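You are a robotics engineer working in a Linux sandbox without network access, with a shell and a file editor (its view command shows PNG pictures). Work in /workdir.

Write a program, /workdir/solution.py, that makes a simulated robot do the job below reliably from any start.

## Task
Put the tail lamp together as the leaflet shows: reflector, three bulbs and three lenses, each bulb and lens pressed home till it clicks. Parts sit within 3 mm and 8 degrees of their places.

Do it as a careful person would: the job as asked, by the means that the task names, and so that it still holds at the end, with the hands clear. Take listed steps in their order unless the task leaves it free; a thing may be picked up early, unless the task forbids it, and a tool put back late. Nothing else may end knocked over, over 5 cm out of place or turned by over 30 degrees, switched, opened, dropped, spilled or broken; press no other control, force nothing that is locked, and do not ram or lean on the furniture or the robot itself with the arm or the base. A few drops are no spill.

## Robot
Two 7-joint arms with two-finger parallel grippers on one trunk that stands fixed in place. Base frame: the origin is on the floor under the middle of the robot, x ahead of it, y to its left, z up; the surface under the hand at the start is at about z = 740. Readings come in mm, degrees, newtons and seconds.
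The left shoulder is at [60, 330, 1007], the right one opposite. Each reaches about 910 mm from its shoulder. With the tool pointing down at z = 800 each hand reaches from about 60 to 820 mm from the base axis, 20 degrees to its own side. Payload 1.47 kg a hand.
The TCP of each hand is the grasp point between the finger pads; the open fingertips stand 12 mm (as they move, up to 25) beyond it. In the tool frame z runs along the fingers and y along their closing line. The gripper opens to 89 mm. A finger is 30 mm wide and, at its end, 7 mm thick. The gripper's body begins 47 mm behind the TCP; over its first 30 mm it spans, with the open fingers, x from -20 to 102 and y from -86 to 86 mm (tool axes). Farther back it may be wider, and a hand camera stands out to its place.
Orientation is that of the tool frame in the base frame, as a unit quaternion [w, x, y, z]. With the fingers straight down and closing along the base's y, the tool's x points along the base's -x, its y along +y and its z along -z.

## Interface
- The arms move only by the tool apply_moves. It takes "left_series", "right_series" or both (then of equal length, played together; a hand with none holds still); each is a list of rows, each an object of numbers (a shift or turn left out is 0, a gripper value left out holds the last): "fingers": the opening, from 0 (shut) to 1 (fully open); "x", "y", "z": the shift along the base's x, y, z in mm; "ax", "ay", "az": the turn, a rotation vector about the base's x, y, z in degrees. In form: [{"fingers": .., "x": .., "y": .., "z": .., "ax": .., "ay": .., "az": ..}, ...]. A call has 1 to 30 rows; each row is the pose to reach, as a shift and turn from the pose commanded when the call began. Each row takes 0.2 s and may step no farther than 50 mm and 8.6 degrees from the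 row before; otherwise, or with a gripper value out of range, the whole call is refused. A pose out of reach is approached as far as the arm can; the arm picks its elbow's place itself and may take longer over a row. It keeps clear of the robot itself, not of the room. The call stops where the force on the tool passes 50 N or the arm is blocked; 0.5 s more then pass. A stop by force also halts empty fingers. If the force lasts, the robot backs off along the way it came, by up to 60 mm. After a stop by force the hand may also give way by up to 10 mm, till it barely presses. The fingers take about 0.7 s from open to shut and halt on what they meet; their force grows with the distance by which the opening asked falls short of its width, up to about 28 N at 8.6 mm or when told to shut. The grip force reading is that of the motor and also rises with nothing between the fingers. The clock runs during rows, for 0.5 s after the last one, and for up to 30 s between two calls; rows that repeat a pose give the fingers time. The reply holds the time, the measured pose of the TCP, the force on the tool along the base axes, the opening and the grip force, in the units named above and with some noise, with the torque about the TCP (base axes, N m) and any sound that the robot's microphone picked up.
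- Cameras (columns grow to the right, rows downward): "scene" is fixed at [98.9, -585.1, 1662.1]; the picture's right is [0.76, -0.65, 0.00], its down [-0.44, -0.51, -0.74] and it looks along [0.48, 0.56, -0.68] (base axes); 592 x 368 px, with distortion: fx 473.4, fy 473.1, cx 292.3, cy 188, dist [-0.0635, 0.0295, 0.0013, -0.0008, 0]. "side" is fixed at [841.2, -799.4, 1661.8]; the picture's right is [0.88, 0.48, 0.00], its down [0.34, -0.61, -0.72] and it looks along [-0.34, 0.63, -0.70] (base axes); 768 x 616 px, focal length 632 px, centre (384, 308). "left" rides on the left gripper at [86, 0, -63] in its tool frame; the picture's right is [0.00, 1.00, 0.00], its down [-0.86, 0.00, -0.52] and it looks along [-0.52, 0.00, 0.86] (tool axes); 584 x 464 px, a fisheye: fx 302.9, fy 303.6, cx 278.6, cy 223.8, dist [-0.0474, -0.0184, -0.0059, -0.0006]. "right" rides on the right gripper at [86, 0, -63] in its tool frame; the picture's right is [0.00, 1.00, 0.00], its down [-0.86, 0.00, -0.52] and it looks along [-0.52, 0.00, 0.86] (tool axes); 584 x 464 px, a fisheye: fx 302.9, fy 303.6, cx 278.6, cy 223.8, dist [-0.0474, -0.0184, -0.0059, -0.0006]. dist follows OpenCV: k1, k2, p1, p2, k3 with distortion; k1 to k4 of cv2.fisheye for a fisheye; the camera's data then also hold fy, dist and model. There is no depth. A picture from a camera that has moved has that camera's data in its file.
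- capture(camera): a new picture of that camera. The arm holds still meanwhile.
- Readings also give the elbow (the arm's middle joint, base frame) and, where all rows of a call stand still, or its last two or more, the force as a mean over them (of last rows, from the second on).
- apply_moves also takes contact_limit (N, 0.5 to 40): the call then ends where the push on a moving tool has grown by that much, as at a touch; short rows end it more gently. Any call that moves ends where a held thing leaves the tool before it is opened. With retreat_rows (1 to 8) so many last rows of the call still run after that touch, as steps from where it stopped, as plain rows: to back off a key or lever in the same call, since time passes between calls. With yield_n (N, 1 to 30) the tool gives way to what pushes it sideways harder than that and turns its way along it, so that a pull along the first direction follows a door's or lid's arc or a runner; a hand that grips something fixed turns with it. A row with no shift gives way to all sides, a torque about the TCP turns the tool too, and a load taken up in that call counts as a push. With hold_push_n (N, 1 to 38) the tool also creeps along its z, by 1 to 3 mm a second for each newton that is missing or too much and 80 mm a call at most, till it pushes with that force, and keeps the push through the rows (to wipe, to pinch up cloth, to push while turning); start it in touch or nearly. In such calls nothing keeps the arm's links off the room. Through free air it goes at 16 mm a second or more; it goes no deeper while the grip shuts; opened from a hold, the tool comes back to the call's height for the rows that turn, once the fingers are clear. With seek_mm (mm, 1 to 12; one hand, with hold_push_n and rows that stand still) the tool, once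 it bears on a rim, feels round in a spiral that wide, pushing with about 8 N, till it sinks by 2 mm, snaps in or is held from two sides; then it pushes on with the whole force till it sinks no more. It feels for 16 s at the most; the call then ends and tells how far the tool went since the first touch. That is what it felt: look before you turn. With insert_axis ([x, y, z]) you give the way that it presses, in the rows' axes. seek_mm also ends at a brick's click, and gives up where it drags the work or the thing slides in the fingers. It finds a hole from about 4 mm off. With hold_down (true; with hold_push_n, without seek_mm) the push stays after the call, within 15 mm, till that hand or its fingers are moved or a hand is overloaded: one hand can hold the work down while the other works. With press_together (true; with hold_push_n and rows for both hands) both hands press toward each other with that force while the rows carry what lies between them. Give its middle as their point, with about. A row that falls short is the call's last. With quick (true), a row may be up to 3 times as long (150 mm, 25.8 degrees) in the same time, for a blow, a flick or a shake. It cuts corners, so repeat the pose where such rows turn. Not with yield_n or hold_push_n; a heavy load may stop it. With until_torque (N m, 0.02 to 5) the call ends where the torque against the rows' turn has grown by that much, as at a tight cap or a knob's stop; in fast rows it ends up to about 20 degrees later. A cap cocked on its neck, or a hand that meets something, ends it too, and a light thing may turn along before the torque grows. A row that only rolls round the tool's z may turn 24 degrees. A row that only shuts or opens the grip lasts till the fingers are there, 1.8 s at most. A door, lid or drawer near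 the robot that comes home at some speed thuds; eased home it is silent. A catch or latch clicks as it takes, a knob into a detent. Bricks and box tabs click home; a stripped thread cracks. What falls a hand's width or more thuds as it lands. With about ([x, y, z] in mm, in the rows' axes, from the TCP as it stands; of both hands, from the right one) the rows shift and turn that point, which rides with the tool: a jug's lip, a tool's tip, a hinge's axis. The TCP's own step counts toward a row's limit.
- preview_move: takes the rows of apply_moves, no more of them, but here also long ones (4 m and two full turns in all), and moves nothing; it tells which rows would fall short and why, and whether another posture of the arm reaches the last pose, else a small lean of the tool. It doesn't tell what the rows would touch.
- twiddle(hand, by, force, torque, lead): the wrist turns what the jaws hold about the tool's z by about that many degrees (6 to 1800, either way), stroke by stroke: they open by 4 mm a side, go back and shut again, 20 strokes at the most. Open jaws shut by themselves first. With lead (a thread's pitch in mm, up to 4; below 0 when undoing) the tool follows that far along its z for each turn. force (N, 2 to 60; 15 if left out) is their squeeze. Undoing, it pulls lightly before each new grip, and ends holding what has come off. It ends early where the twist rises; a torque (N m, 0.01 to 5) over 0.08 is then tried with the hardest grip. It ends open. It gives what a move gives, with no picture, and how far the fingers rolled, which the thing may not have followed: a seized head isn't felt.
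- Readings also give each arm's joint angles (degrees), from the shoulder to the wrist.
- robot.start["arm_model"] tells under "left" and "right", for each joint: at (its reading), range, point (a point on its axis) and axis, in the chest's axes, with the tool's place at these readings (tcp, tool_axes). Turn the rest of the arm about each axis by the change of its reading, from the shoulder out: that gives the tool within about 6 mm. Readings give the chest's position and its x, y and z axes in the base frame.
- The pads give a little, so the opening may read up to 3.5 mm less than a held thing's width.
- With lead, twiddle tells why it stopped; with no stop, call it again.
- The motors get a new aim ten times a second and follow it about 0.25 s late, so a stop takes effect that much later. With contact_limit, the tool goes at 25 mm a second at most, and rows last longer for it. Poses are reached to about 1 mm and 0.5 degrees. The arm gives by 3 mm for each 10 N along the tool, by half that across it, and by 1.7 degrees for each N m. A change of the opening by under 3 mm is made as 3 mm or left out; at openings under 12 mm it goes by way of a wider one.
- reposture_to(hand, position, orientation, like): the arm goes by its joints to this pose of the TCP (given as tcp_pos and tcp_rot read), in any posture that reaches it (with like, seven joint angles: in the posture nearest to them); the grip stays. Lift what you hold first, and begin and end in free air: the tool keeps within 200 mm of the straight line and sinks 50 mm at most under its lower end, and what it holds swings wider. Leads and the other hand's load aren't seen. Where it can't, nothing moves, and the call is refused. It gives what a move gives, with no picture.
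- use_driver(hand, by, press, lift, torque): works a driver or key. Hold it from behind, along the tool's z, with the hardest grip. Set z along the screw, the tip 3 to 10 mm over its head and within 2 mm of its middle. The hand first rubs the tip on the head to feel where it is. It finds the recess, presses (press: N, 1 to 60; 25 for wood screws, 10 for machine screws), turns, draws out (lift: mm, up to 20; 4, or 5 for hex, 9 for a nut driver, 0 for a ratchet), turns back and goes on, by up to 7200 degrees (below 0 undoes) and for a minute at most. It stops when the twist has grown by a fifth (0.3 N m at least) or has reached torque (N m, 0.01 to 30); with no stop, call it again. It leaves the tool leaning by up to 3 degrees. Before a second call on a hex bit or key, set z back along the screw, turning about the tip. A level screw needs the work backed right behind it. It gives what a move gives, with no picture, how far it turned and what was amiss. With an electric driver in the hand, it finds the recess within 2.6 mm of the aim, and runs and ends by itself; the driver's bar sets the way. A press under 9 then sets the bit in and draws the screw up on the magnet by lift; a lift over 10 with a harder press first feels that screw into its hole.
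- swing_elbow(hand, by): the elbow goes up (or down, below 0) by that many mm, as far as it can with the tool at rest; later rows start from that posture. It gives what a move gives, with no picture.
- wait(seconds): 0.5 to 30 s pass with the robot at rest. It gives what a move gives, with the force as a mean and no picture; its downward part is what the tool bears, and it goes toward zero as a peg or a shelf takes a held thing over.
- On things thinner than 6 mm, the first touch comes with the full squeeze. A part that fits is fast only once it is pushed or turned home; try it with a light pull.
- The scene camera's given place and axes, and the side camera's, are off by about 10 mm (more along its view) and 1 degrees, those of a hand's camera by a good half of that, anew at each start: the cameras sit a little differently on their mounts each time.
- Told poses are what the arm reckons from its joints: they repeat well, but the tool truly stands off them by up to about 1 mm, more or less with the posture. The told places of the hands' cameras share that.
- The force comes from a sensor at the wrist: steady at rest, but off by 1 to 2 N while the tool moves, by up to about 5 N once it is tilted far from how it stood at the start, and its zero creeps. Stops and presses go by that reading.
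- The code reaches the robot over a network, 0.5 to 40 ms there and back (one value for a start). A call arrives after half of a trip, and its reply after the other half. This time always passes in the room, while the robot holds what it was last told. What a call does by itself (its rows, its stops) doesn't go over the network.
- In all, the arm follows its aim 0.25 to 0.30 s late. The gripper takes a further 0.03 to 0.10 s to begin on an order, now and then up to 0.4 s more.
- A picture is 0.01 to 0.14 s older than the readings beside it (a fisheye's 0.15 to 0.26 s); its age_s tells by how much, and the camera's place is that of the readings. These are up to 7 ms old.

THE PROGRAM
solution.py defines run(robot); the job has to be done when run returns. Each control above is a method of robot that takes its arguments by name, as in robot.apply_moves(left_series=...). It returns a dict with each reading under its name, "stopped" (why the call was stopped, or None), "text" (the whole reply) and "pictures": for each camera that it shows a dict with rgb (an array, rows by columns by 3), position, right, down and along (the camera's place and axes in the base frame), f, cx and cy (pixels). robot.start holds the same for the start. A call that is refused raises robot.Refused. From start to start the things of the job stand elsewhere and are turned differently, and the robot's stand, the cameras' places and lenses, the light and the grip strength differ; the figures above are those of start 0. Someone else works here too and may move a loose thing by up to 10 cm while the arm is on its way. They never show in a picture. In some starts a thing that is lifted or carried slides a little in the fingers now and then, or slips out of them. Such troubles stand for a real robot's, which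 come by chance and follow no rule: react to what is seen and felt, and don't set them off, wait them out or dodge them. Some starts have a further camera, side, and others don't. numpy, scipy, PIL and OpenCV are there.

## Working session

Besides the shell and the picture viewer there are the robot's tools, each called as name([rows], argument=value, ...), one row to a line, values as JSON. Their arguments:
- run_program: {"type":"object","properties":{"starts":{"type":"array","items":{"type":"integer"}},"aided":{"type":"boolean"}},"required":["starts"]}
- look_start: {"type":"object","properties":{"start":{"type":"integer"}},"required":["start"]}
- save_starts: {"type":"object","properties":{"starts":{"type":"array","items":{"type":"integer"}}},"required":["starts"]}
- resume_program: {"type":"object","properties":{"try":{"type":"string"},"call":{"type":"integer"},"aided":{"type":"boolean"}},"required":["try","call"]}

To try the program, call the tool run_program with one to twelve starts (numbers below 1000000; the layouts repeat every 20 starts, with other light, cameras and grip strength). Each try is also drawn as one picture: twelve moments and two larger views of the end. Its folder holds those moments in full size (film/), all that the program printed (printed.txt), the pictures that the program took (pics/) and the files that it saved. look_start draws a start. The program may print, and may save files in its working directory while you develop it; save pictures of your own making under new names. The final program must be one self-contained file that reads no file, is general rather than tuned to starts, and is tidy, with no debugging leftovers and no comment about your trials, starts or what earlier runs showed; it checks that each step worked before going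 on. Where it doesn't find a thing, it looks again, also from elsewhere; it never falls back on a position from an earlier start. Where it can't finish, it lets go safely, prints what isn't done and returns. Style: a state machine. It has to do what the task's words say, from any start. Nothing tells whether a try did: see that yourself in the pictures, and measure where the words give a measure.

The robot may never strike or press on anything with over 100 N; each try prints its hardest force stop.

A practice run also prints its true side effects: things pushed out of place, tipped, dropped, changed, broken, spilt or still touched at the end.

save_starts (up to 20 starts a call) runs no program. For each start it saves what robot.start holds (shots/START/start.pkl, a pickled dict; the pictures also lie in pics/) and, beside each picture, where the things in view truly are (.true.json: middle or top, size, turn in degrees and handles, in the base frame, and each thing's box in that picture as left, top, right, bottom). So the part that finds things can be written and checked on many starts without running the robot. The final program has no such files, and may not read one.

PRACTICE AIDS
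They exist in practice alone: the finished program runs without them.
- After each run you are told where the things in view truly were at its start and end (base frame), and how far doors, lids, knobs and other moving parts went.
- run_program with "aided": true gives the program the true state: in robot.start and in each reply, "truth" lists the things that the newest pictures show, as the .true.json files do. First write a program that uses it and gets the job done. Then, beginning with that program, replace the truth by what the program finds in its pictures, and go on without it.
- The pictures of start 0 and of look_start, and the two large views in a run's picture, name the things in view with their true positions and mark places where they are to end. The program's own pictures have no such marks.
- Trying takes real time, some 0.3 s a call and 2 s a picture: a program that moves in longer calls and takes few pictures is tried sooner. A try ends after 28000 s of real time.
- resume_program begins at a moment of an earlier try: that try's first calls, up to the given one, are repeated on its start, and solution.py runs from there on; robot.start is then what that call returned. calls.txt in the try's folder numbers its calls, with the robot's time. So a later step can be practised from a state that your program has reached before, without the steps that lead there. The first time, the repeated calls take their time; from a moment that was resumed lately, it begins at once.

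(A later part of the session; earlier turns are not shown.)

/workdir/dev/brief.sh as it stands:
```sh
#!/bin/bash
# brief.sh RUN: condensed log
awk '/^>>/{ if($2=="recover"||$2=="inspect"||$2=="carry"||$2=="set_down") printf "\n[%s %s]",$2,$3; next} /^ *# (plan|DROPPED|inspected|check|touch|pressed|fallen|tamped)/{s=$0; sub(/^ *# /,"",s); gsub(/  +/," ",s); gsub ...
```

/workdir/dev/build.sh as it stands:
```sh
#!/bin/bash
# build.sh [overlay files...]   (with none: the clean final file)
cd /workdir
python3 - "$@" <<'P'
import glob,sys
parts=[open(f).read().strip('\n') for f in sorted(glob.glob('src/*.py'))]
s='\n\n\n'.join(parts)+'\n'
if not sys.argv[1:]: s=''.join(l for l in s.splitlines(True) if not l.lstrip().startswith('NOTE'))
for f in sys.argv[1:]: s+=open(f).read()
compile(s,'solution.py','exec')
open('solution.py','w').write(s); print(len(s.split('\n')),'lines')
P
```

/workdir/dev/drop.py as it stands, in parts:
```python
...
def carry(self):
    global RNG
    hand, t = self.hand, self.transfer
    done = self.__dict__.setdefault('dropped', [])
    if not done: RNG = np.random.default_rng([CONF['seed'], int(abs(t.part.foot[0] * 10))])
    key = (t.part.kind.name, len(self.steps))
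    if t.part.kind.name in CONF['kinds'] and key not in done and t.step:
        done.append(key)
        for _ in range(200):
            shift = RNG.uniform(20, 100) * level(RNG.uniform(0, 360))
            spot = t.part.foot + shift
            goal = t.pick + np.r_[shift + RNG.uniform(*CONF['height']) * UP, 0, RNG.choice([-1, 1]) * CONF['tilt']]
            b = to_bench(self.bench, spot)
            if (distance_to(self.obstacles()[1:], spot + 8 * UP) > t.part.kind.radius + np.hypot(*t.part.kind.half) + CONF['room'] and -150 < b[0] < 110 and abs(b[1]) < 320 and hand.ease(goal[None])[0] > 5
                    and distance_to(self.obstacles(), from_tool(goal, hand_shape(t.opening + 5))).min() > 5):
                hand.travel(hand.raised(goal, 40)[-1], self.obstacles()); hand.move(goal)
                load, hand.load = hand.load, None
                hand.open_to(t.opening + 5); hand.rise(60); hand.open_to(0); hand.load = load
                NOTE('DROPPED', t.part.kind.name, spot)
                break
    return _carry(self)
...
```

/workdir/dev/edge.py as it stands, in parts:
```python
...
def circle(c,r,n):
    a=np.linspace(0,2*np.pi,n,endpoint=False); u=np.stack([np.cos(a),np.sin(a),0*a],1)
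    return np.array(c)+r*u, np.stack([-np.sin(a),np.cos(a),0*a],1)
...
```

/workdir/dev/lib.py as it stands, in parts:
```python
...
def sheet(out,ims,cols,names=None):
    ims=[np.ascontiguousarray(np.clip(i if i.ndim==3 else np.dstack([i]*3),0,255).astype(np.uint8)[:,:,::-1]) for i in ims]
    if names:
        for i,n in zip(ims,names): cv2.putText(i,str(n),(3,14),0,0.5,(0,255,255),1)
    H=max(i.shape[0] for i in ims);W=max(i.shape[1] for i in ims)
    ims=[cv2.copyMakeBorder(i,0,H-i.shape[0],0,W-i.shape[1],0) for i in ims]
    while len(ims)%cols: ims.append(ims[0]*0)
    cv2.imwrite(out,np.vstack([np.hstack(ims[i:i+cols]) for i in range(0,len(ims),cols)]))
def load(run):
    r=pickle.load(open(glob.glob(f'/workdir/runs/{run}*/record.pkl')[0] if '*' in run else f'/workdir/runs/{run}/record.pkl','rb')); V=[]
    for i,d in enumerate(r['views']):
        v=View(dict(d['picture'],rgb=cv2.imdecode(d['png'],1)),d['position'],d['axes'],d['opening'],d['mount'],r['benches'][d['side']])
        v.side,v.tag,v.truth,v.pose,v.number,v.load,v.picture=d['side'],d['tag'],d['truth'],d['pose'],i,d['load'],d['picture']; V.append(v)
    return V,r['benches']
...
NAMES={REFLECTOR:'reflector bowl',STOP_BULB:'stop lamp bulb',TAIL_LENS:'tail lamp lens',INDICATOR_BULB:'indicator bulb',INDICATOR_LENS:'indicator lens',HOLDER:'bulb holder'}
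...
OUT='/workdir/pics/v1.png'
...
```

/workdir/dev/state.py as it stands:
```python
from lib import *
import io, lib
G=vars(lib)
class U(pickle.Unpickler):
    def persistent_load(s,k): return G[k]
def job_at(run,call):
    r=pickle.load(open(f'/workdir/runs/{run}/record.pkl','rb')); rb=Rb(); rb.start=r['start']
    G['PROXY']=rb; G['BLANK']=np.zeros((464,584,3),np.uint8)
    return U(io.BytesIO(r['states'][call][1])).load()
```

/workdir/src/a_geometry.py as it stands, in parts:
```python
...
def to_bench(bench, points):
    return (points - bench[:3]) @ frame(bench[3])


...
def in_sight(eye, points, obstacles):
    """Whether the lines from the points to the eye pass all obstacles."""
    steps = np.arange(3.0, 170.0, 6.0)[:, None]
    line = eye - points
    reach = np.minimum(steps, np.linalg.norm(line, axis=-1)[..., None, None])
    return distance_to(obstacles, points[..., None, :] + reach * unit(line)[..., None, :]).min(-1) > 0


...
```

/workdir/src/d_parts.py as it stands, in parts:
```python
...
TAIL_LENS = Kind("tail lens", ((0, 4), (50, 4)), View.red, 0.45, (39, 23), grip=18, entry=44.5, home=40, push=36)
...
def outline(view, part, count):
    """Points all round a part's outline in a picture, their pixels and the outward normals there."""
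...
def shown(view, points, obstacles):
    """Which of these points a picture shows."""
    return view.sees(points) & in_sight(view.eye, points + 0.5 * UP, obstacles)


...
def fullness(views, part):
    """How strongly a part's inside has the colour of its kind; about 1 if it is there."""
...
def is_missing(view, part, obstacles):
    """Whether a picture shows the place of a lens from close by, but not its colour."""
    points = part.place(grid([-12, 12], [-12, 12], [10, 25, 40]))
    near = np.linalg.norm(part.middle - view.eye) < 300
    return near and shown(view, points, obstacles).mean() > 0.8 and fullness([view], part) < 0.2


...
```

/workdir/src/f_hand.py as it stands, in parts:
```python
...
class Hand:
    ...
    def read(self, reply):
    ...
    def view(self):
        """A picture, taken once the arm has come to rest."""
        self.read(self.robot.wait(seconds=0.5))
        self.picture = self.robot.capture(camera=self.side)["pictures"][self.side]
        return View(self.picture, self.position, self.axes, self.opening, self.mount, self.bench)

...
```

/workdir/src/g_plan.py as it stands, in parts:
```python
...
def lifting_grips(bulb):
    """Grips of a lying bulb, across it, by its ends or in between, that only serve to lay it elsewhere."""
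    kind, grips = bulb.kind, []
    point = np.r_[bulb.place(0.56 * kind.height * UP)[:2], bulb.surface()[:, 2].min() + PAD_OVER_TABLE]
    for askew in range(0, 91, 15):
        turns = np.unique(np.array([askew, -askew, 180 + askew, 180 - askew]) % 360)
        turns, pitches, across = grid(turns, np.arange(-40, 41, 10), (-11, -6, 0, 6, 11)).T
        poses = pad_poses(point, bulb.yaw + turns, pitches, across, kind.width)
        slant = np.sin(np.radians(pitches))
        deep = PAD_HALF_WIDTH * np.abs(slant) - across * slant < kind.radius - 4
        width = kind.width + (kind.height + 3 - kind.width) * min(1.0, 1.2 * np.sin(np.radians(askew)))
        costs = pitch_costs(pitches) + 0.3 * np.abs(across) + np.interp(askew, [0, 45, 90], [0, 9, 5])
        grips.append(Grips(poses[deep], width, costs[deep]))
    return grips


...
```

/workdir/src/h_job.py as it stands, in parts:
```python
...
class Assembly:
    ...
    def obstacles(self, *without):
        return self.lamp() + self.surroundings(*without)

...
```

```bash
cd /workdir && cat > dev/drop.txt <<'E'
dict(seed=2, kinds=['stop bulb','indicator bulb'], steps=['reflector','stop bulb','indicator bulb'], height=(8,20), tilt=12, room=10)
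E
sed -i 's/-150 < b\[0\] < 110/-130 < b[0] < 110/' dev/drop.py; dev/build.sh dev/overlay.py dev/drop.py
```

```text
1823 lines
```

run_program(starts=[40,41,42,43,44,45,46,49], aided=true)

```text
start 40: the program ran to its end; ended at 2073 s after 1331 calls; force stops 0; side effects: none; picture: runs/026_start40/film.png
truly, at the start (base frame, mm): reflector bowl middle [594.0, 38.0, 748.0], turned -175.0 degrees; stop lamp bulb middle [656.0, -214.0, 758.0], turned 91.0 degrees; tail lamp lens middle [686.0, 278.0, 765.0], turned 72.0 degrees; indicator bulb middle [548.0, 71.0, 755.0], turned 94.0 degrees; indicator bulb middle [701.0, -158.0, 755.0], turned 4.0 degrees; indicator lens middle [771.0, -104.0, 765.0], turned 17.0 degrees; indicator lens middle [780.0, -236.0, 765.0], turned 130.0 degrees; bulb holder middle [585.0, -120.0, 748.0], turned -90.0 degrees
truly, at the end (base frame, mm): reflector bowl middle [690.0, 50.0, 794.0], turned 110.0 degrees; stop lamp bulb middle [690.0, 50.0, 806.0], turned 91.0 degrees; tail lamp lens middle [686.0, 278.0, 765.0], turned 72.0 degrees; indicator bulb middle [690.0, 150.0, 803.0], turned -93.0 degrees; indicator bulb middle [690.0, -50.0, 803.0], turned 90.0 degrees; indicator lens middle [771.0, -104.0, 765.0], turned 17.0 degrees; indicator lens middle [780.0, -236.0, 765.0], turned 130.0 degrees; bright drive sprocket middle [720.0, -515.0, 757.0], turned -90.0 degrees; sprocket board middle [720.0, -515.0, 747.0], turned -90.0 degrees; bulb holder middle [585.0, -120.0, 748.0], turned -90.0 degrees; door middle [51.0, 572.0, 999.0], turned to 0.0 degrees (shut 0.0, open 100.0)
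truly, parts that move: door turns from 0 (shut) to 100 (open) degrees: 0 at the start, 0 to 0 on the way, 0 at the end
inspect: the stop bulb is no longer where it was
carry: the stop bulb slipped out of the fingers
check: the stop bulb hasn't stayed where it was put
carry: the indicator bulb slipped out of the fingers
carry: the indicator bulb slipped out of the fingers
check: the indicator bulb hasn't stayed where it was put
check: the indicator bulb hasn't stayed where it was put
check: the indicator bulb hasn't stayed where it was put
Not done: the tail lens isn't fitted.
Not done: the indicator lens isn't fitted.
Not done: the indicator lens isn't fitted.
calls 1330 views 261 real 1997

start 41: the program ran to its end; ended at 1263 s after 795 calls; force stops 0; side effects: none; picture: runs/026_start41/film.png
truly, at the start (base frame, mm): reflector bowl middle [587.0, 57.0, 748.0], turned -99.0 degrees; stop lamp bulb middle [675.0, -155.0, 758.0], turned 92.0 degrees; tail lamp lens middle [611.0, 248.0, 765.0], turned 153.0 degrees; indicator bulb middle [769.0, 42.0, 755.0], turned -30.0 degrees; indicator bulb middle [745.0, -148.0, 755.0], turned 140.0 degrees; indicator lens middle [686.0, -218.0, 765.0], turned -108.0 degrees; indicator lens middle [567.0, 141.0, 765.0], turned -65.0 degrees
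truly, at the end (base frame, mm): reflector bowl middle [690.0, 50.0, 794.0], turned -54.0 degrees; stop lamp bulb middle [690.0, 50.0, 806.0], turned -91.0 degrees; tail lamp lens middle [611.0, 248.0, 765.0], turned 153.0 degrees; indicator bulb middle [690.0, -50.0, 803.0], turned -91.0 degrees; indicator bulb middle [690.0, 150.0, 803.0], turned -89.0 degrees; indicator lens middle [686.0, -218.0, 765.0], turned -108.0 degrees; indicator lens middle [567.0, 141.0, 765.0], turned -65.0 degrees; bright drive sprocket middle [720.0, -515.0, 757.0], turned -90.0 degrees; sprocket board middle [720.0, -515.0, 747.0], turned -90.0 degrees; bulb holder middle [585.0, -120.0, 748.0], turned -90.0 degrees; door middle [51.0, 572.0, 999.0], turned to 0.0 degrees (shut 0.0, open 100.0)
truly, parts that move: door turns from 0 (shut) to 100 (open) degrees: 0 at the start, 0 to 0 on the way, 0 at the end
carry: the stop bulb slipped out of the fingers
inspect: the tail lens is no longer where it was
carry: the indicator bulb slipped out of the fingers
carry: the indicator bulb slipped out of the fingers
Not done: the tail lens isn't fitted.
Not done: the indicator lens isn't fitted.
Not done: the indicator lens isn't fitted.
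calls 794 views 156 real 1344

start 42: the program ran to its end; ended at 2034 s after 1242 calls; force stops 0; side effects: none; picture: runs/026_start42/film.png
truly, at the start (base frame, mm): reflector bowl middle [711.0, 257.0, 748.0], turned 87.0 degrees; stop lamp bulb middle [773.0, -60.0, 758.0], turned 178.0 degrees; tail lamp lens middle [636.0, 359.0, 765.0], turned -69.0 degrees; indicator bulb middle [640.0, -138.0, 755.0], turned -159.0 degrees; indicator bulb middle [538.0, -145.0, 755.0], turned -156.0 degrees; indicator lens middle [752.0, -177.0, 765.0], turned -48.0 degrees; indicator lens middle [568.0, 133.0, 765.0], turned -126.0 degrees; bright drive sprocket middle [720.0, -515.0, 757.0], turned -90.0 degrees; sprocket board middle [720.0, -515.0, 747.0], turned -90.0 degrees; distance tube middle [660.0, -855.0, 762.0], turned -90.0 degrees
truly, at the end (base frame, mm): reflector bowl middle [691.0, 50.0, 794.0], turned 87.0 degrees; stop lamp bulb middle [690.0, 50.0, 806.0], turned -90.0 degrees; tail lamp lens middle [636.0, 359.0, 765.0], turned -69.0 degrees; indicator bulb middle [690.0, 150.0, 803.0], turned 92.0 degrees; indicator bulb middle [690.0, -50.0, 803.0], turned 92.0 degrees; indicator lens middle [752.0, -177.0, 765.0], turned -48.0 degrees; indicator lens middle [568.0, 133.0, 765.0], turned -126.0 degrees; bright drive sprocket middle [720.0, -515.0, 757.0], turned -90.0 degrees; sprocket board middle [720.0, -515.0, 747.0], turned -90.0 degrees; bulb holder middle [585.0, -120.0, 748.0], turned -90.0 degrees; door middle [51.0, 572.0, 999.0], turned to 0.0 degrees (shut 0.0, open 100.0)
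truly, parts that move: door turns from 0 (shut) to 100 (open) degrees: 0 at the start, 0 to 0 on the way, 0 at the end
carry: the stop bulb slipped out of the fingers
carry: the stop bulb slipped out of the fingers
check: the stop bulb hasn't stayed where it was put
check: the stop bulb hasn't stayed where it was put
check: the stop bulb hasn't stayed where it was put
carry: the indicator bulb slipped out of the fingers
carry: the indicator bulb slipped out of the fingers
check: the indicator bulb hasn't stayed where it was put
check: the indicator bulb hasn't stayed where it was put
Not done: the tail lens isn't fitted.
Not done: the indicator lens isn't fitted.
Not done: the indicator lens isn't fitted.
calls 1237 views 252 real 2003

start 43: the program ran to its end; ended at 1254 s after 826 calls; force stops 0; side effects: none; picture: runs/026_start43/film.png
truly, at the start (base frame, mm): reflector bowl middle [339.0, 554.0, 748.0], turned -17.0 degrees; stop lamp bulb middle [435.0, 427.0, 758.0], turned 50.0 degrees; tail lamp lens middle [248.0, 710.0, 765.0], turned -28.0 degrees; indicator bulb middle [662.0, 453.0, 755.0], turned 82.0 degrees; indicator bulb middle [406.0, 394.0, 755.0], turned 152.0 degrees; indicator lens middle [815.0, 434.0, 765.0], turned 133.0 degrees; indicator lens middle [671.0, 305.0, 765.0], turned -84.0 degrees; bulb holder middle [569.0, 258.0, 748.0], turned -45.0 degrees; lamp leaflet middle [654.0, 707.0, 873.0], turned -37.0 degrees
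truly, at the end (base frame, mm): reflector bowl middle [523.0, 453.0, 794.0], turned -47.0 degrees; stop lamp bulb middle [523.0, 453.0, 806.0], turned -46.0 degrees; tail lamp lens middle [248.0, 710.0, 765.0], turned -28.0 degrees; indicator bulb middle [594.0, 382.0, 803.0], turned 137.0 degrees; indicator bulb middle [452.0, 523.0, 803.0], turned 132.0 degrees; indicator lens middle [815.0, 434.0, 765.0], turned 133.0 degrees; indicator lens middle [698.0, 231.0, 765.0], turned -82.0 degrees; lamp leaflet middle [654.0, 707.0, 873.0], turned -37.0 degrees; bulb holder middle [569.0, 258.0, 748.0], turned -45.0 degrees
carry: the stop bulb slipped out of the fingers
carry: the indicator bulb slipped out of the fingers
approach: the indicator lens is no longer where it was
check: the indicator bulb hasn't stayed where it was put
carry: the indicator bulb slipped out of the fingers
Not done: the tail lens isn't fitted.
Not done: the indicator lens isn't fitted.
Not done: the indicator lens isn't fitted.
calls 826 views 164 real 1411

start 44: the program crashed; ended at 2311 s after 1501 calls; force stops 0; side effects: none; picture: runs/026_start44/film.png
truly, at the start (base frame, mm): reflector bowl middle [734.0, 260.0, 748.0], turned 88.0 degrees; stop lamp bulb middle [611.0, -21.0, 758.0], turned -151.0 degrees; tail lamp lens middle [585.0, 141.0, 765.0], turned -106.0 degrees; indicator bulb middle [541.0, 28.0, 755.0], turned 117.0 degrees; indicator bulb middle [533.0, -100.0, 755.0], turned 177.0 degrees; indicator lens middle [693.0, -208.0, 765.0], turned 126.0 degrees; indicator lens middle [662.0, -312.0, 765.0], turned 144.0 degrees; bulb holder middle [585.0, -170.0, 748.0], turned -90.0 degrees
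truly, at the end (base frame, mm): reflector bowl middle [690.0, 0.0, 794.0], turned 89.0 degrees; stop lamp bulb middle [690.0, 0.0, 806.0], turned -91.0 degrees; tail lamp lens middle [585.0, 141.0, 765.0], turned -106.0 degrees; indicator bulb middle [690.0, 100.0, 803.0], turned -91.0 degrees; indicator bulb middle [690.0, -100.0, 803.0], turned 90.0 degrees; indicator lens middle [693.0, -208.0, 765.0], turned 126.0 degrees; indicator lens middle [662.0, -312.0, 765.0], turned 144.0 degrees; lamp leaflet middle [971.0, -8.0, 873.0], turned -94.0 degrees; bulb holder middle [585.0, -170.0, 748.0], turned -90.0 degrees; bright drive sprocket middle [720.0, -565.0, 757.0], turned -90.0 degrees; sprocket board middle [720.0, -565.0, 747.0], turned -90.0 degrees
truly, parts that move: door turns from 0 (shut) to 100 (open) degrees: 0 at the start, 0 to 0 on the way, 0 at the end
carry: the stop bulb slipped out of the fingers
carry: the indicator bulb slipped out of the fingers
check: the indicator bulb hasn't stayed where it was put
check: the indicator bulb hasn't stayed where it was put
check: the indicator bulb hasn't stayed where it was put
check: the indicator bulb hasn't stayed where it was put
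check: the indicator bulb hasn't stayed where it was put
carry: the indicator bulb slipped out of the fingers
check: the indicator bulb hasn't stayed where it was put
check: the indicator bulb hasn't stayed where it was put
calls 1501 views 303 real 2148
Traceback (most recent call last):
  File "solution.py", line 1781, in run
    job = Assembly(p); job.run()
                       ~~~~~~~^^
  File "solution.py", line 1230, in run
    state = self.advance(state)
  File "solution.py", line 1767, in _adv
    return _advance(self, state)
  File "solution.py", line 1236, in advance
    return state()
  File "solution.py", line 1657, in check
    hand.open_to(FULL_OPENING)
    ~~~~~~~~~~~~^^^^^^^^^^^^^^
  File "solution.py", line 1039, in open_to
    self.read(self.robot.apply_moves(**{self.side + "_series": rows}))
              ~~~~~~~~~~~~~~~~~~~~~~^^^^^^^^^^^^^^^^^^^^^^^^^^^^^^^^^
  File "solution.py", line 1730, in call
    if s.n - s.n0 > 1500 or time.time() - s.t0 > 3000: raise SystemError('development cap')
                                                       ^^^^^^^^^^^^^^^^^^^^^^^^^^^^^^^^^^^^
SystemError: development cap

start 45: the program ran to its end; ended at 2227 s after 1377 calls; force stops 0; side effects: none; picture: runs/026_start45/film.png
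truly, at the start (base frame, mm): reflector bowl middle [693.0, 270.0, 748.0], turned 151.0 degrees; stop lamp bulb middle [600.0, 8.0, 758.0], turned -51.0 degrees; tail lamp lens middle [606.0, 280.0, 765.0], turned 88.0 degrees; indicator bulb middle [797.0, -89.0, 755.0], turned -155.0 degrees; indicator bulb middle [740.0, -216.0, 755.0], turned 178.0 degrees; indicator lens middle [608.0, 64.0, 765.0], turned -86.0 degrees; indicator lens middle [679.0, -194.0, 765.0], turned -163.0 degrees; distance tube middle [660.0, -855.0, 762.0], turned -90.0 degrees; bright drive sprocket middle [720.0, -515.0, 757.0], turned -90.0 degrees; sprocket board middle [720.0, -515.0, 747.0], turned -90.0 degrees
truly, at the end (base frame, mm): reflector bowl middle [691.0, 50.0, 794.0], turned 135.0 degrees; stop lamp bulb middle [690.0, 50.0, 806.0], turned -91.0 degrees; tail lamp lens middle [606.0, 280.0, 765.0], turned 88.0 degrees; indicator bulb middle [690.0, -50.0, 803.0], turned -91.0 degrees; indicator bulb middle [690.0, 150.0, 803.0], turned -92.0 degrees; indicator lens middle [608.0, 64.0, 765.0], turned -86.0 degrees; indicator lens middle [679.0, -194.0, 765.0], turned -163.0 degrees; bright drive sprocket middle [720.0, -515.0, 757.0], turned -90.0 degrees; sprocket board middle [720.0, -515.0, 747.0], turned -90.0 degrees; bulb holder middle [585.0, -120.0, 748.0], turned -90.0 degrees; door middle [51.0, 572.0, 999.0], turned to 0.0 degrees (shut 0.0, open 100.0)
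truly, parts that move: door turns from 0 (shut) to 100 (open) degrees: 0 at the start, 0 to 0 on the way, 0 at the end
carry: the stop bulb slipped out of the fingers
decide: no hand can bring the stop bulb to its place
carry: the indicator bulb slipped out of the fingers
inspect: the indicator bulb is no longer where it was
check: the indicator bulb hasn't stayed where it was put
carry: the indicator bulb slipped out of the fingers
check: the indicator bulb hasn't stayed where it was put
carry: the indicator bulb slipped out of the fingers
check: the indicator bulb hasn't stayed where it was put
Not done: the tail lens isn't fitted.
Not done: the indicator lens isn't fitted.
Not done: the indicator lens isn't fitted.
calls 1375 views 279 real 2191

start 46: the program ran to its end; ended at 1306 s after 797 calls; force stops 0; side effects: none; picture: runs/026_start46/film.png
truly, at the start (base frame, mm): reflector bowl middle [592.0, 115.0, 748.0], turned -53.0 degrees; stop lamp bulb middle [660.0, -197.0, 758.0], turned 62.0 degrees; tail lamp lens middle [707.0, 308.0, 765.0], turned 59.0 degrees; indicator bulb middle [548.0, -16.0, 755.0], turned -109.0 degrees; indicator bulb middle [659.0, -153.0, 755.0], turned 20.0 degrees; indicator lens middle [730.0, -168.0, 765.0], turned 10.0 degrees; indicator lens middle [767.0, -45.0, 765.0], turned -28.0 degrees; distance tube middle [660.0, -855.0, 762.0], turned -90.0 degrees; bright drive sprocket middle [720.0, -515.0, 757.0], turned -90.0 degrees; sprocket board middle [720.0, -515.0, 747.0], turned -90.0 degrees
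truly, at the end (base frame, mm): reflector bowl middle [691.0, 49.0, 794.0], turned -53.0 degrees; stop lamp bulb middle [690.0, 50.0, 806.0], turned -90.0 degrees; tail lamp lens middle [651.0, 316.0, 765.0], turned 65.0 degrees; indicator bulb middle [690.0, 150.0, 803.0], turned 91.0 degrees; indicator bulb middle [690.0, -50.0, 803.0], turned 91.0 degrees; indicator lens middle [730.0, -168.0, 765.0], turned 10.0 degrees; indicator lens middle [767.0, -45.0, 765.0], turned -28.0 degrees; bright drive sprocket middle [720.0, -515.0, 757.0], turned -90.0 degrees; sprocket board middle [720.0, -515.0, 747.0], turned -90.0 degrees; bulb holder middle [585.0, -120.0, 748.0], turned -90.0 degrees; door middle [51.0, 572.0, 999.0], turned to 0.0 degrees (shut 0.0, open 100.0)
truly, parts that move: door turns from 0 (shut) to 100 (open) degrees: 0 at the start, 0 to 0 on the way, 0 at the end
carry: the stop bulb slipped out of the fingers
approach: it found no way there; nothing moved
choose: the stop bulb isn't found
carry: the indicator bulb slipped out of the fingers
carry: the indicator bulb slipped out of the fingers
Not done: the tail lens isn't fitted.
Not done: the indicator lens isn't fitted.
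Not done: the indicator lens isn't fitted.
calls 793 views 160 real 1418

start 49: the program ran to its end; ended at 1544 s after 963 calls; force stops 0; side effects: none; picture: runs/026_start49/film.png
truly, at the start (base frame, mm): reflector bowl middle [752.0, 344.0, 748.0], turned 158.0 degrees; stop lamp bulb middle [581.0, 325.0, 758.0], turned 171.0 degrees; tail lamp lens middle [608.0, 423.0, 765.0], turned 31.0 degrees; indicator bulb middle [567.0, 91.0, 755.0], turned 33.0 degrees; indicator bulb middle [653.0, -117.0, 755.0], turned -144.0 degrees; indicator lens middle [774.0, 227.0, 765.0], turned 149.0 degrees; indicator lens middle [584.0, 195.0, 765.0], turned -84.0 degrees; bulb holder middle [585.0, -70.0, 748.0], turned -90.0 degrees
truly, at the end (base frame, mm): reflector bowl middle [690.0, 100.0, 794.0], turned 157.0 degrees; stop lamp bulb middle [690.0, 100.0, 806.0], turned -90.0 degrees; tail lamp lens middle [608.0, 423.0, 765.0], turned 31.0 degrees; indicator bulb middle [690.0, 200.0, 803.0], turned -88.0 degrees; indicator bulb middle [690.0, 0.0, 803.0], turned -93.0 degrees; indicator lens middle [774.0, 227.0, 765.0], turned 149.0 degrees; indicator lens middle [584.0, 195.0, 765.0], turned -84.0 degrees; bright drive sprocket middle [720.0, -465.0, 757.0], turned -90.0 degrees; sprocket board middle [720.0, -465.0, 747.0], turned -90.0 degrees; bulb holder middle [585.0, -70.0, 748.0], turned -90.0 degrees; door middle [51.0, 622.0, 999.0], turned to 0.0 degrees (shut 0.0, open 100.0)
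truly, parts that move: door turns from 0 (shut) to 100 (open) degrees: 0 at the start, 0 to 0 on the way, 0 at the end
carry: the stop bulb slipped out of the fingers
carry: the indicator bulb slipped out of the fingers
check: the indicator bulb hasn't stayed where it was put
carry: the indicator bulb slipped out of the fingers
check: the indicator bulb hasn't stayed where it was put
check: the indicator bulb hasn't stayed where it was put
Not done: the tail lens isn't fitted.
Not done: the indicator lens isn't fitted.
Not done: the indicator lens isn't fitted.
calls 961 views 192 real 1597
```

```bash
cd /workdir; for s in 42 45; do echo == $s; grep -n "DROPPED\|>> recover" runs/026_start$s/log.txt | tr '\n' ' ' | cut -c1-900; echo; done; python3 - <<'E'
import re
for s in (42,45):
    L=open(f'/workdir/runs/026_start{s}/log.txt').read().split('\n')
    for i,l in enumerate(L):
        if l.startswith('>> recover') and 'carry' in L[i-1] and not any('DROPPED' in x for x in L[i-6:i]):
            j=max(k for k in range(i) if '# plan' in L[k]); print(s,L[j-1],'\n',L[j]); print('\n'.join(x[:230] for x in L[i-8:i+1]))
L=open('/workdir/runs/026_start46/log.txt').read().split('\n')
for i,l in enumerate(L):
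    if l.startswith('>> recover') and ('approach' in L[i-1]):
        print('\n'.join(x[:230] for x in L[i-9:i+1]))
E
```

```text
== 42
173:   # DROPPED stop bulb [794.45 -59.72 741.09] 175:>> recover 133 262:>> recover 199 367:>> recover 278 475:>> recover 360 653:>> recover 489 961:   # DROPPED indicator bulb [ 655.58 -161.92  741.09] 963:>> recover 709 1204:   # DROPPED indicator bulb [ 651.31 -254.88  741.09] 1206:>> recover 885 1315:>> recover 968 1494:>> recover 1098 

== 45
167:   # DROPPED stop bulb [626.25  -6.29 740.67] 169:>> recover 128 231:>> recover 177 610:   # DROPPED indicator bulb [ 762.69 -170.92  739.75] 612:>> recover 444 801:>> recover 580 978:>> recover 708 1064:>> recover 773 1309:>> recover 946 1539:   # DROPPED indicator bulb [676.08 294.03 740.67] 1541:>> recover 1112 1717:>> recover 1239 

42 >> decide 183 
    # plan stop bulb left [813.39 -31.84 770.26 142.86 -40.  ] [580.45  28.59 770.16 254.94 -38.5 ] 48.97 0.71 False
195 345.5 view/sight/aim_grasp/reach l [814.  -32.1 770.7] F [-0.3  0.1  0.5] M [0.04 0.   0.02] w 48.8 j [ 22  73   7  50  15  19 -31] 
196 capture 45
   # sight stop bulb [-0.18 -0.1   0.  ] -0.11 0.95
>> grip 196
197 346.5 open_to/grip l [813.9 -32.1 770.6] F [-0.4 -0.1  0.3] M [ 0.04 -0.03  0.04] w 28.3 j [ 22  73   7  50  15  19 -31] 
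>> carry 197
198 348.9 travel/carry/carry l [813.7 -32.7 910.6] F [-0.2  0.   0.3] M [0.04 0.01 0.02] w 28.3 j [ 24  59   2  54  17  30 -27] 
199 350.2 go_to/swing_to/travel/carry/carry l [796.3 -38.8 900.7] F [-1.2  2.5 -0.4] M [-0.28 -0.17 -0.07] w 0.0 j [ 27  55  -1  63  15  24 -20] ['heard: thud', 'stopped (left hand): the held thing left the tool; the commanded pos
>> recover 199
45 >> decide 758 
    # plan indicator bulb left [760.04 327.26 769.34 127.18 -10.  ] [769.37 240.49 768.75 210.21 -10.  ] 46.0 12.94 False
769 1294.8 view/sight/aim_grasp/reach l [760.4 327.9 769.3] F [ 0.1  1.1 -0.7] M [-0.17 -0.02 -0.04] w 46.1 j [ -4  56   3  68   7  51 -61] 
770 capture 160
   # sight indicator bulb [ 0.32 -0.39  0.  ] 0.45 0.91
>> grip 770
771 1296.0 open_to/grip l [760.4 328.  769.5] F [ 0.1  0.9 -0.7] M [-0.13 -0.04 -0.05] w 30.8 j [ -4  56   3  68   7  51 -61] 
>> carry 771
772 1297.7 travel/carry/carry l [760.1 327.7 850. ] F [ 0.2  1.2 -0.9] M [-0.18 -0.02 -0.05] w 30.8 j [ -3  49   1  66   9  60 -60] 
773 1299.9 go_to/swing_to/travel/carry/carry l [766.6 263.5 848.4] F [ 0.2 -1.2 -0.6] M [ 0.1  -0.01 -0.02] w 0.0 j [ 4 48  2 69 -4 53 12] ['heard: thud', 'stopped (left hand): the held thing left the tool; the commanded pose is n
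>> recover 773
   # fallen [580.38  63.23 750.19] -224 87.62 0.91 0.28
   # inspected [584.72  59.05 750.41] -44.22 None
>> decide 224
   # plan stop bulb right [575.02  68.49 768.84 135.78 -50.  ] [600.61 220.57 771.32  89.91  42.43] 32.0 22.73 False
>> approach 224
225 404.2 travel/park/use/approach l [590.3  57.8 830.3] F [-0.6 -0.4  0. ] M [ 0.05 -0.08  0.03] w 88.8 j [  28   24    0  114  -23   25 -132] 
226 405.9 go_to/swing_to/travel/park/use l [399.6 317.9 950.3] F [-0.6 -0.2  0.5] M [ 0.05 -0.08 -0.01] w 88.8 j [   3  -25   -1  144    0   61 -145] 
227 408.1 go_to/swing_to/travel/approach r [ 505.2 -323.2  947.5] F [-0.3  0.  -0.5] M [-0.04 -0.03  0.03] w 88.8 j [  4   0   4 121 -17  65 137] 
228 410.2 go_to/swing_to/travel/approach r [ 587.8 -153.2  910.6] F [-0.2 -0.2 -0.5] M [-0.02 -0.03  0.03] w 88.8 j [ 31  24   0  98 -34  69 129] 
>> recover 228
```

```bash
cd /workdir && python3 - <<'E'
import re,glob
rows=[]
for f in sorted(glob.glob('/workdir/runs/02[0256]_*/log.txt')):
    L=open(f).read().split('\n')
    for i,l in enumerate(L):
        if '# plan' in l and 'bulb' in l:
            t=l.split(); op=float(t[-3]); kind=t[2]
            if op>(32.1 if kind=='stop' else 26.9):
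                j=next((k for k in range(i+1,len(L)) if L[k].startswith(('>> recover','>> choose'))),len(L)-1)
                w=[re.search(r' w ([\d.]+)',x).group(1) for x in L[i:j] if '/grip ' in x or 'carry' in x and ' w ' in x]
                ins=[x for x in L[i-3:i] if 'inspected' in x][0]; yaw=float(ins.split(']')[1].split()[0]); pick=[float(x) for x in l.split('[')[1].split(']')[0].split()]
                rows.append((round(abs((pick[3]-yaw+90)%180-90)),kind,pick[4],op,t[-2],w[:1],w[-1:],L[j][3:10],'thud' if any('thud' in x for x in L[i:j]) else '',f[14:25]))
for r in sorted(rows): print(*r)
E
```

```text
15 indicator -10.0 32.76 18.67 ['15.1'] ['14.8'] choose   026_start41
15 indicator -10.0 32.76 19.47 ['14.8'] ['14.8'] choose   026_start43
15 indicator -10.0 32.76 20.66 ['14.8'] ['14.8'] choose   025_start4/
15 indicator -10.0 32.76 20.66 ['14.8'] ['14.8'] choose   025_start4/
15 indicator -10.0 32.76 20.66 ['14.8'] ['14.8'] choose   025_start4/
15 indicator -10.0 32.76 20.66 ['14.8'] ['14.8'] choose   025_start4/
15 indicator -10.0 32.76 20.66 ['14.8'] ['14.8'] choose   025_start4/
15 indicator -10.0 32.76 20.66 ['15.1'] ['15.1'] choose   025_start4/
15 indicator -10.0 32.76 5.57 ['14.8'] ['14.8'] choose   026_start45
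15 stop -20.0 38.21 12.7 ['20.4'] ['19.6'] choose   026_start40
15 stop -10.0 38.21 13.7 ['20.1'] ['20.1'] choose   022_start5/
15 stop -10.0 38.21 13.7 ['20.1'] ['20.1'] choose   022_start5/
15 stop -10.0 38.21 13.7 ['20.1'] ['20.1'] choose   022_start5/
15 stop -10.0 38.21 13.7 ['20.1'] ['20.1'] choose   022_start5/
15 stop -10.0 38.21 13.7 ['20.1'] ['20.1'] choose   022_start5/
15 stop -10.0 38.21 13.7 ['20.1'] ['20.1'] choose   022_start5/
15 stop -10.0 38.21 16.83 ['19.7'] ['19.7'] choose   022_start6/
15 stop 0.0 38.21 20.78 ['20.0'] ['19.7'] choose   020_start3/
15 stop 0.0 38.21 21.38 ['20.0'] ['19.5'] choose   025_start11
15 stop 10.0 38.21 13.7 ['20.1'] ['20.1'] choose   022_start5/
15 stop 10.0 38.21 20.66 ['19.6'] ['19.6'] choose   026_start46
30 indicator -20.0 38.32 13.69 ['14.7'] ['14.7'] choose   022_start5/
30 indicator 0.0 38.32 17.35 ['15.1'] ['14.8'] choose   026_start40
30 indicator 0.0 38.32 20.21 ['14.8'] ['14.8'] recover  025_start4/
30 stop -20.0 44.0 12.04 ['24.1'] ['20.0'] choose   026_start41
30 stop -10.0 44.0 5.32 ['20.0'] ['20.0'] choose   026_start45
30 stop 0.0 44.0 16.31 ['24.0'] ['24.0'] choose   022_start3/
45 indicator -40.0 43.09 -50 ['15.6'] ['15.6'] choose   022_start5/
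45 stop -40.0 48.97 0.71 ['28.3'] ['0.0'] recover thud 026_start42
45 stop -30.0 48.97 0.22 ['19.6'] ['19.1'] recover  026_start42
60 indicator 0.0 46.0 1.16 ['29.2'] ['29.2'] choose   020_start0/
60 indicator 0.0 46.0 17.97 ['28.3'] ['28.3'] choose   022_start2/
75 indicator -20.0 46.0 14.29 ['30.7'] ['30.7'] choose   026_start49
75 indicator 10.0 46.0 8.13 [] [] recover  020_start0/
75 stop -10.0 52.0 17.51 ['37.2'] ['37.2'] choose   022_start6/
75 stop 0.0 52.0 20.45 ['37.2'] ['37.2'] choose   025_start11
90 indicator -10.0 46.0 -50 ['30.8'] ['30.8'] choose   026_start45
90 indicator -10.0 46.0 -50 ['30.9'] ['30.9'] choose   022_start5/
90 indicator -10.0 46.0 12.79 ['30.8'] ['30.8'] choose   020_start9/
90 indicator -10.0 46.0 12.94 ['30.8'] ['0.0'] recover thud 026_start45
90 indicator -10.0 46.0 7.33 ['30.9'] ['30.9'] choose   022_start5/
90 indicator 0.0 46.0 12.54 ['30.8'] ['30.8'] choose   020_start0/
90 indicator 0.0 46.0 5.87 [] [] recover  020_start0/
90 indicator 10.0 46.0 12.94 ['30.8'] ['30.8'] choose   026_start45
90 indicator 10.0 46.0 12.94 ['30.8'] ['30.8'] choose   026_start45
90 indicator 10.0 46.0 12.94 ['31.2'] ['31.2'] choose   026_start45
90 stop -10.0 52.0 13.7 ['36.9'] ['36.9'] choose   022_start5/
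```

```bash
cd /workdir && sed -i 's/np.interp(askew, \[0, 45, 90\], \[0, 9, 5\])/np.interp(askew, [0, 15, 45, 60, 90], [0, 1, 25, 25, 10])/' src/g_plan.py && cd dev && cat > t41.py <<'E'
from state import *
import re
def before_recover(run,word):
    L=open(f'/workdir/runs/{run}/log.txt').read().split('\n'); out=[]
    for i,l in enumerate(L):
        if l.startswith('>> recover'):
            st=next(x for x in L[i-1::-1] if x.startswith('>>')).split()
            if st[1]==word: out.append((int(st[2]),int(next(x for x in L[i-1::-1] if ' capture ' in x).split()[2])))
    return out
ims=[]
for run in ('026_start41','026_start45'):
    V,B=load(run)
    for call,n in before_recover(run,'inspect'):
        j=job_at(run,call); v=V[n]; im=v.rgb.copy()
        for p in j.parts:
            if p.kind is TAIL_LENS: print(run,'fullness',fullness([v],p),is_missing(v,p,j.obstacles(p)),np.linalg.norm(p.middle-v.eye))
            if p.kind is TAIL_LENS or p is j.part:
                for q in outline(v,p,64)[1]: cv2.circle(im,tuple(q.round().astype(int).tolist()),1,(0,255,0),-1)
        print(j.part.kind.name,j.part.middle,j.part.lying,j.part.yaw,[(t['centre'],t['tilt']) for t in v.truth if t['name']==NAMES[j.part.kind]])
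        ims.append(im)
sheet(OUT,ims,2)
j=job_at('026_start45',177); print([(p.kind.name,to_bench(j.bench,p.middle).round(),round(p.yaw),p.lying) for p in j.parts])
E
python3 t41.py; grep "# survey" ../runs/026_start46/log.txt | sed 's/array//g; s/np.False_/F/g; s/np.True_/T/g' | cut -c1-500 | sed -n 2,4p;  grep -n ">> survey" ../runs/026_start46/log.txt | head -5
```

```text
026_start41 fullness -0.0075186957 True 277.93884848617284
stop bulb [724.58 295.52 750.53] True -93.40062384945676 [([579.0, 41.0, 758.0], 0)]
026_start45 fullness 1.1981627 False 61.634983270179745
indicator bulb [ 761.69 -160.65  747.15] True -65.69556982716885 [([690.0, -50.0, 803.0], 0), ([550.0, 208.0, 747.0], 93)]
[('tail lens', array([-84., 231.,  25.]), 88, np.False_), ('indicator lens', array([ -11., -244.,   25.]), 0, np.False_), ('indicator lens', array([-82.,  14.,  25.]), 0, np.False_), ('bulb holder', array([-105., -170.,    8.]), -270, np.False_), ('stop bulb', array([-75., -66.,   9.]), 45, np.True_), ('indicator bulb', array([ 107., -140.,   16.]), 0, np.False_), ('indicator bulb', array([  48., -266.,   16.]), 0, np.False_)]
   # survey ('tail lens', ([707., 307., 765.]), 59, F) ('indicator lens', ([ 730., -169.,  765.]), 0, F) ('indicator lens', ([768., -46., 765.]), 0, F) ('bulb holder', ([ 585., -120.,  748.]), -270, F) ('stop bulb', ([ 751., -272.,  750.]), -192, T) ('indicator bulb', ([548., -16., 756.]), 0, F) ('indicator bulb', ([ 659., -153.,  756.]), 0, F)
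   # survey ('tail lens', ([707., 307., 765.]), 59, F) ('indicator lens', ([ 730., -168.,  765.]), 0, F) ('indicator lens', ([767., -46., 765.]), 0, F) ('bulb holder', ([ 585., -120.,  748.]), 90, F) ('indicator bulb', ([548., -16., 756.]), 0, F) ('indicator bulb', ([ 659., -153.,  756.]), 0, F)
   # survey ('tail lens', ([708., 307., 765.]), 59, F) ('indicator lens', ([ 730., -169.,  765.]), 0, F) ('indicator lens', ([768., -46., 765.]), 0, F) ('bulb holder', ([ 585., -121.,  748.]), 90, F) ('stop bulb', ([585.,  59., 750.]), -43, T) ('indicator bulb', ([ 659., -154.,  756.]), 0, F) ('indicator bulb', ([548., -17., 756.]), 0, F)
46:>> survey 41
172:>> survey 130
310:>> survey 230
345:>> survey 261
592:>> survey 441
```

View /workdir/pics/v1.png

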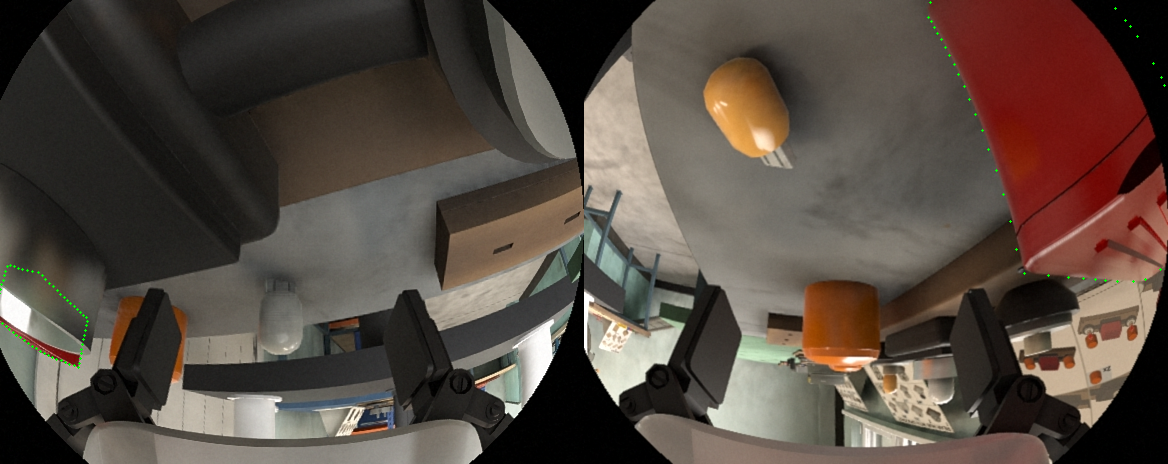

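```bash
cd /workdir && awk '/>> recover 580/{f=1} {a[NR]=$0} f&&!d{for(i=NR-22;i<=NR;i++) if(a[i]~/#|>>/) print substr(a[i],1,330); d=1}' runs/026_start45/log.txt; dev/brief.sh 026_start45 500 | grep -B3 -A2 "recover 580"; dev/brief.sh 026_start45 500 | grep -B1 -A4 "recover 177"; dev/brief.sh 026_start46 500 | grep -B4 "recover 228"
```

```text
>> set_down 566
   # touch (0, 0) -0.1 [ 0.09 -0.33 -0.1 ]
>> release 570
>> check 572
   # check [-0.19 -0.84  0.  ] 0.98
>> choose 575
>> inspect 575
   # sight indicator bulb [0.   0.   0.93] 0.0 0.0
>> recover 580
[carry 562]
[set_down 566] | touch (0, 0) -0.1 [0.09 -0.33 -0.1] | check [-0.19 -0.84 0.] 0.98
[inspect 575]
[recover 580]
[inspect 610] | fallen [550.39 208.19 748.44] -58 92.37 0.74 1.56 | fallen [546.56 214.44 748.19] -239 88.24 0.68 0.13 | inspected [550.39 208.19 748.44] -58.17 None | plan indicator bulb left [545.76 207.5 769.17 31.83 10.] [769.38 240.48 768.16 30.21 9.98] 46.0 12.94 False
[carry 643]
[inspect 158] | fallen [615.7 -15.86 749.22] 45 92.21 0.9 1.96 | fallen [611.41 -20.18 749.07] -135 88.38 0.88 0.38 | inspected [615.7 -15.86 749.22] 44.91 None
[recover 177]
[inspect 208] | fallen [615.89 -15.81 749.43] 44 92.85 0.95 1.36 | fallen [611.53 -20.13 749.12] -135 87.28 0.89 0.36 | inspected [615.89 -15.81 749.43] 44.47 None | plan stop bulb left [620.65 -15.72 767.34 194.47 -10.] [710.31 256.69 768.15 60.24 -7.52] 44.0 5.32 False
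[carry 241]
[set_down 245] | touch (0, 0) 0.99 [0.13 -0.63 0.99] | check [-10.87 0.07 0.] 0.84
[inspect 254] | fallen [712.49 258.87 750.53] -121 93.03 0.94 1.26 | fallen [715.63 264.07 750.26] 60 87.42 0.87 0.32 | inspected [712.49 258.87 750.53] -121.17 None | plan stop bulb left [715.85 264.43 768.41 238.83 10.] [713.93 266.38 768.88 270.21 6.97] 32.0 18.13 False
[inspect 159] | fallen [751.78 -271.22 749.8] -192 91.62 0.88 0.53 | fallen [757.62 -272.43 749.71] -13 88.23 0.89 0.34 | inspected [751.78 -271.22 749.8] -192.08 None | plan stop bulb right [750.14 -269.73 767.92 332.92 10.] [586.25 57.31 768.09 134.9 11.56] 38.21 20.66 False
[carry 191]
[set_down 195] | touch (0, 0) 0.46 [0.14 -0.34 0.46] | check [-2.15 -4.31 0.] 0.91
[inspect 204] | fallen [584.72 59.05 750.41] -44 92.43 0.94 2.23 | fallen [580.38 63.23 750.19] -224 87.62 0.91 0.28 | inspected [584.72 59.05 750.41] -44.22 None | plan stop bulb right [575.02 68.49 768.84 135.78 -50.] [600.61 220.57 771.32 89.91 42.43] 32.0 22.73 False
[recover 228]
```

```bash
cd /workdir && python3 - <<'E'
p='src/d_parts.py'; s=open(p).read()
s=s.replace('''    near = np.linalg.norm(part.middle - view.eye) < 300
    return near and shown(view, points, obstacles).mean() > 0.8 and fullness([view], part) < 0.2''','''    clear = shown(view, points, obstacles) & in_sight(points, view.eye + 0 * points, obstacles)
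    return np.linalg.norm(part.middle - view.eye) < 300 and clear.mean() > 0.8 and fullness([view], part) < 0.2''')
open(p,'w').write(s)
E
cat > dev/verdict.py <<'E'
# verdict.py PREFIX: clicks and troubles of each try of a run
import glob,sys,re
for d in sorted(glob.glob(f'/workdir/runs/{sys.argv[1]}_*'),key=lambda d:int(d.split('start')[1])):
    L=open(d+'/log.txt').read(); P=[l for l in open(d+'/printed.txt').read().split('\n') if l and not l.startswith('calls')]
    touches=[len(re.findall('# touch',x)) for x in L.split('>> carry')[1:]]
    F=[round(float(re.search(r'\[([^\]]*)\]',l).group(1).split()[2])) for l in L.split('\n') if '# pressed' in l]
    print(d[14:],'snaps',L.count('snap'),'thuds',L.count('thud'),'touches',touches,'twists',L.count('# twist'),'tamps',L.count('# tamped'),'slides',[l[11:] for l in L.split('\n') if '# slide' in l and re.search(r'[1-9]\d*\.',l)],P)
E
dev/build.sh dev/overlay.py
```

```text
1786 lines
```

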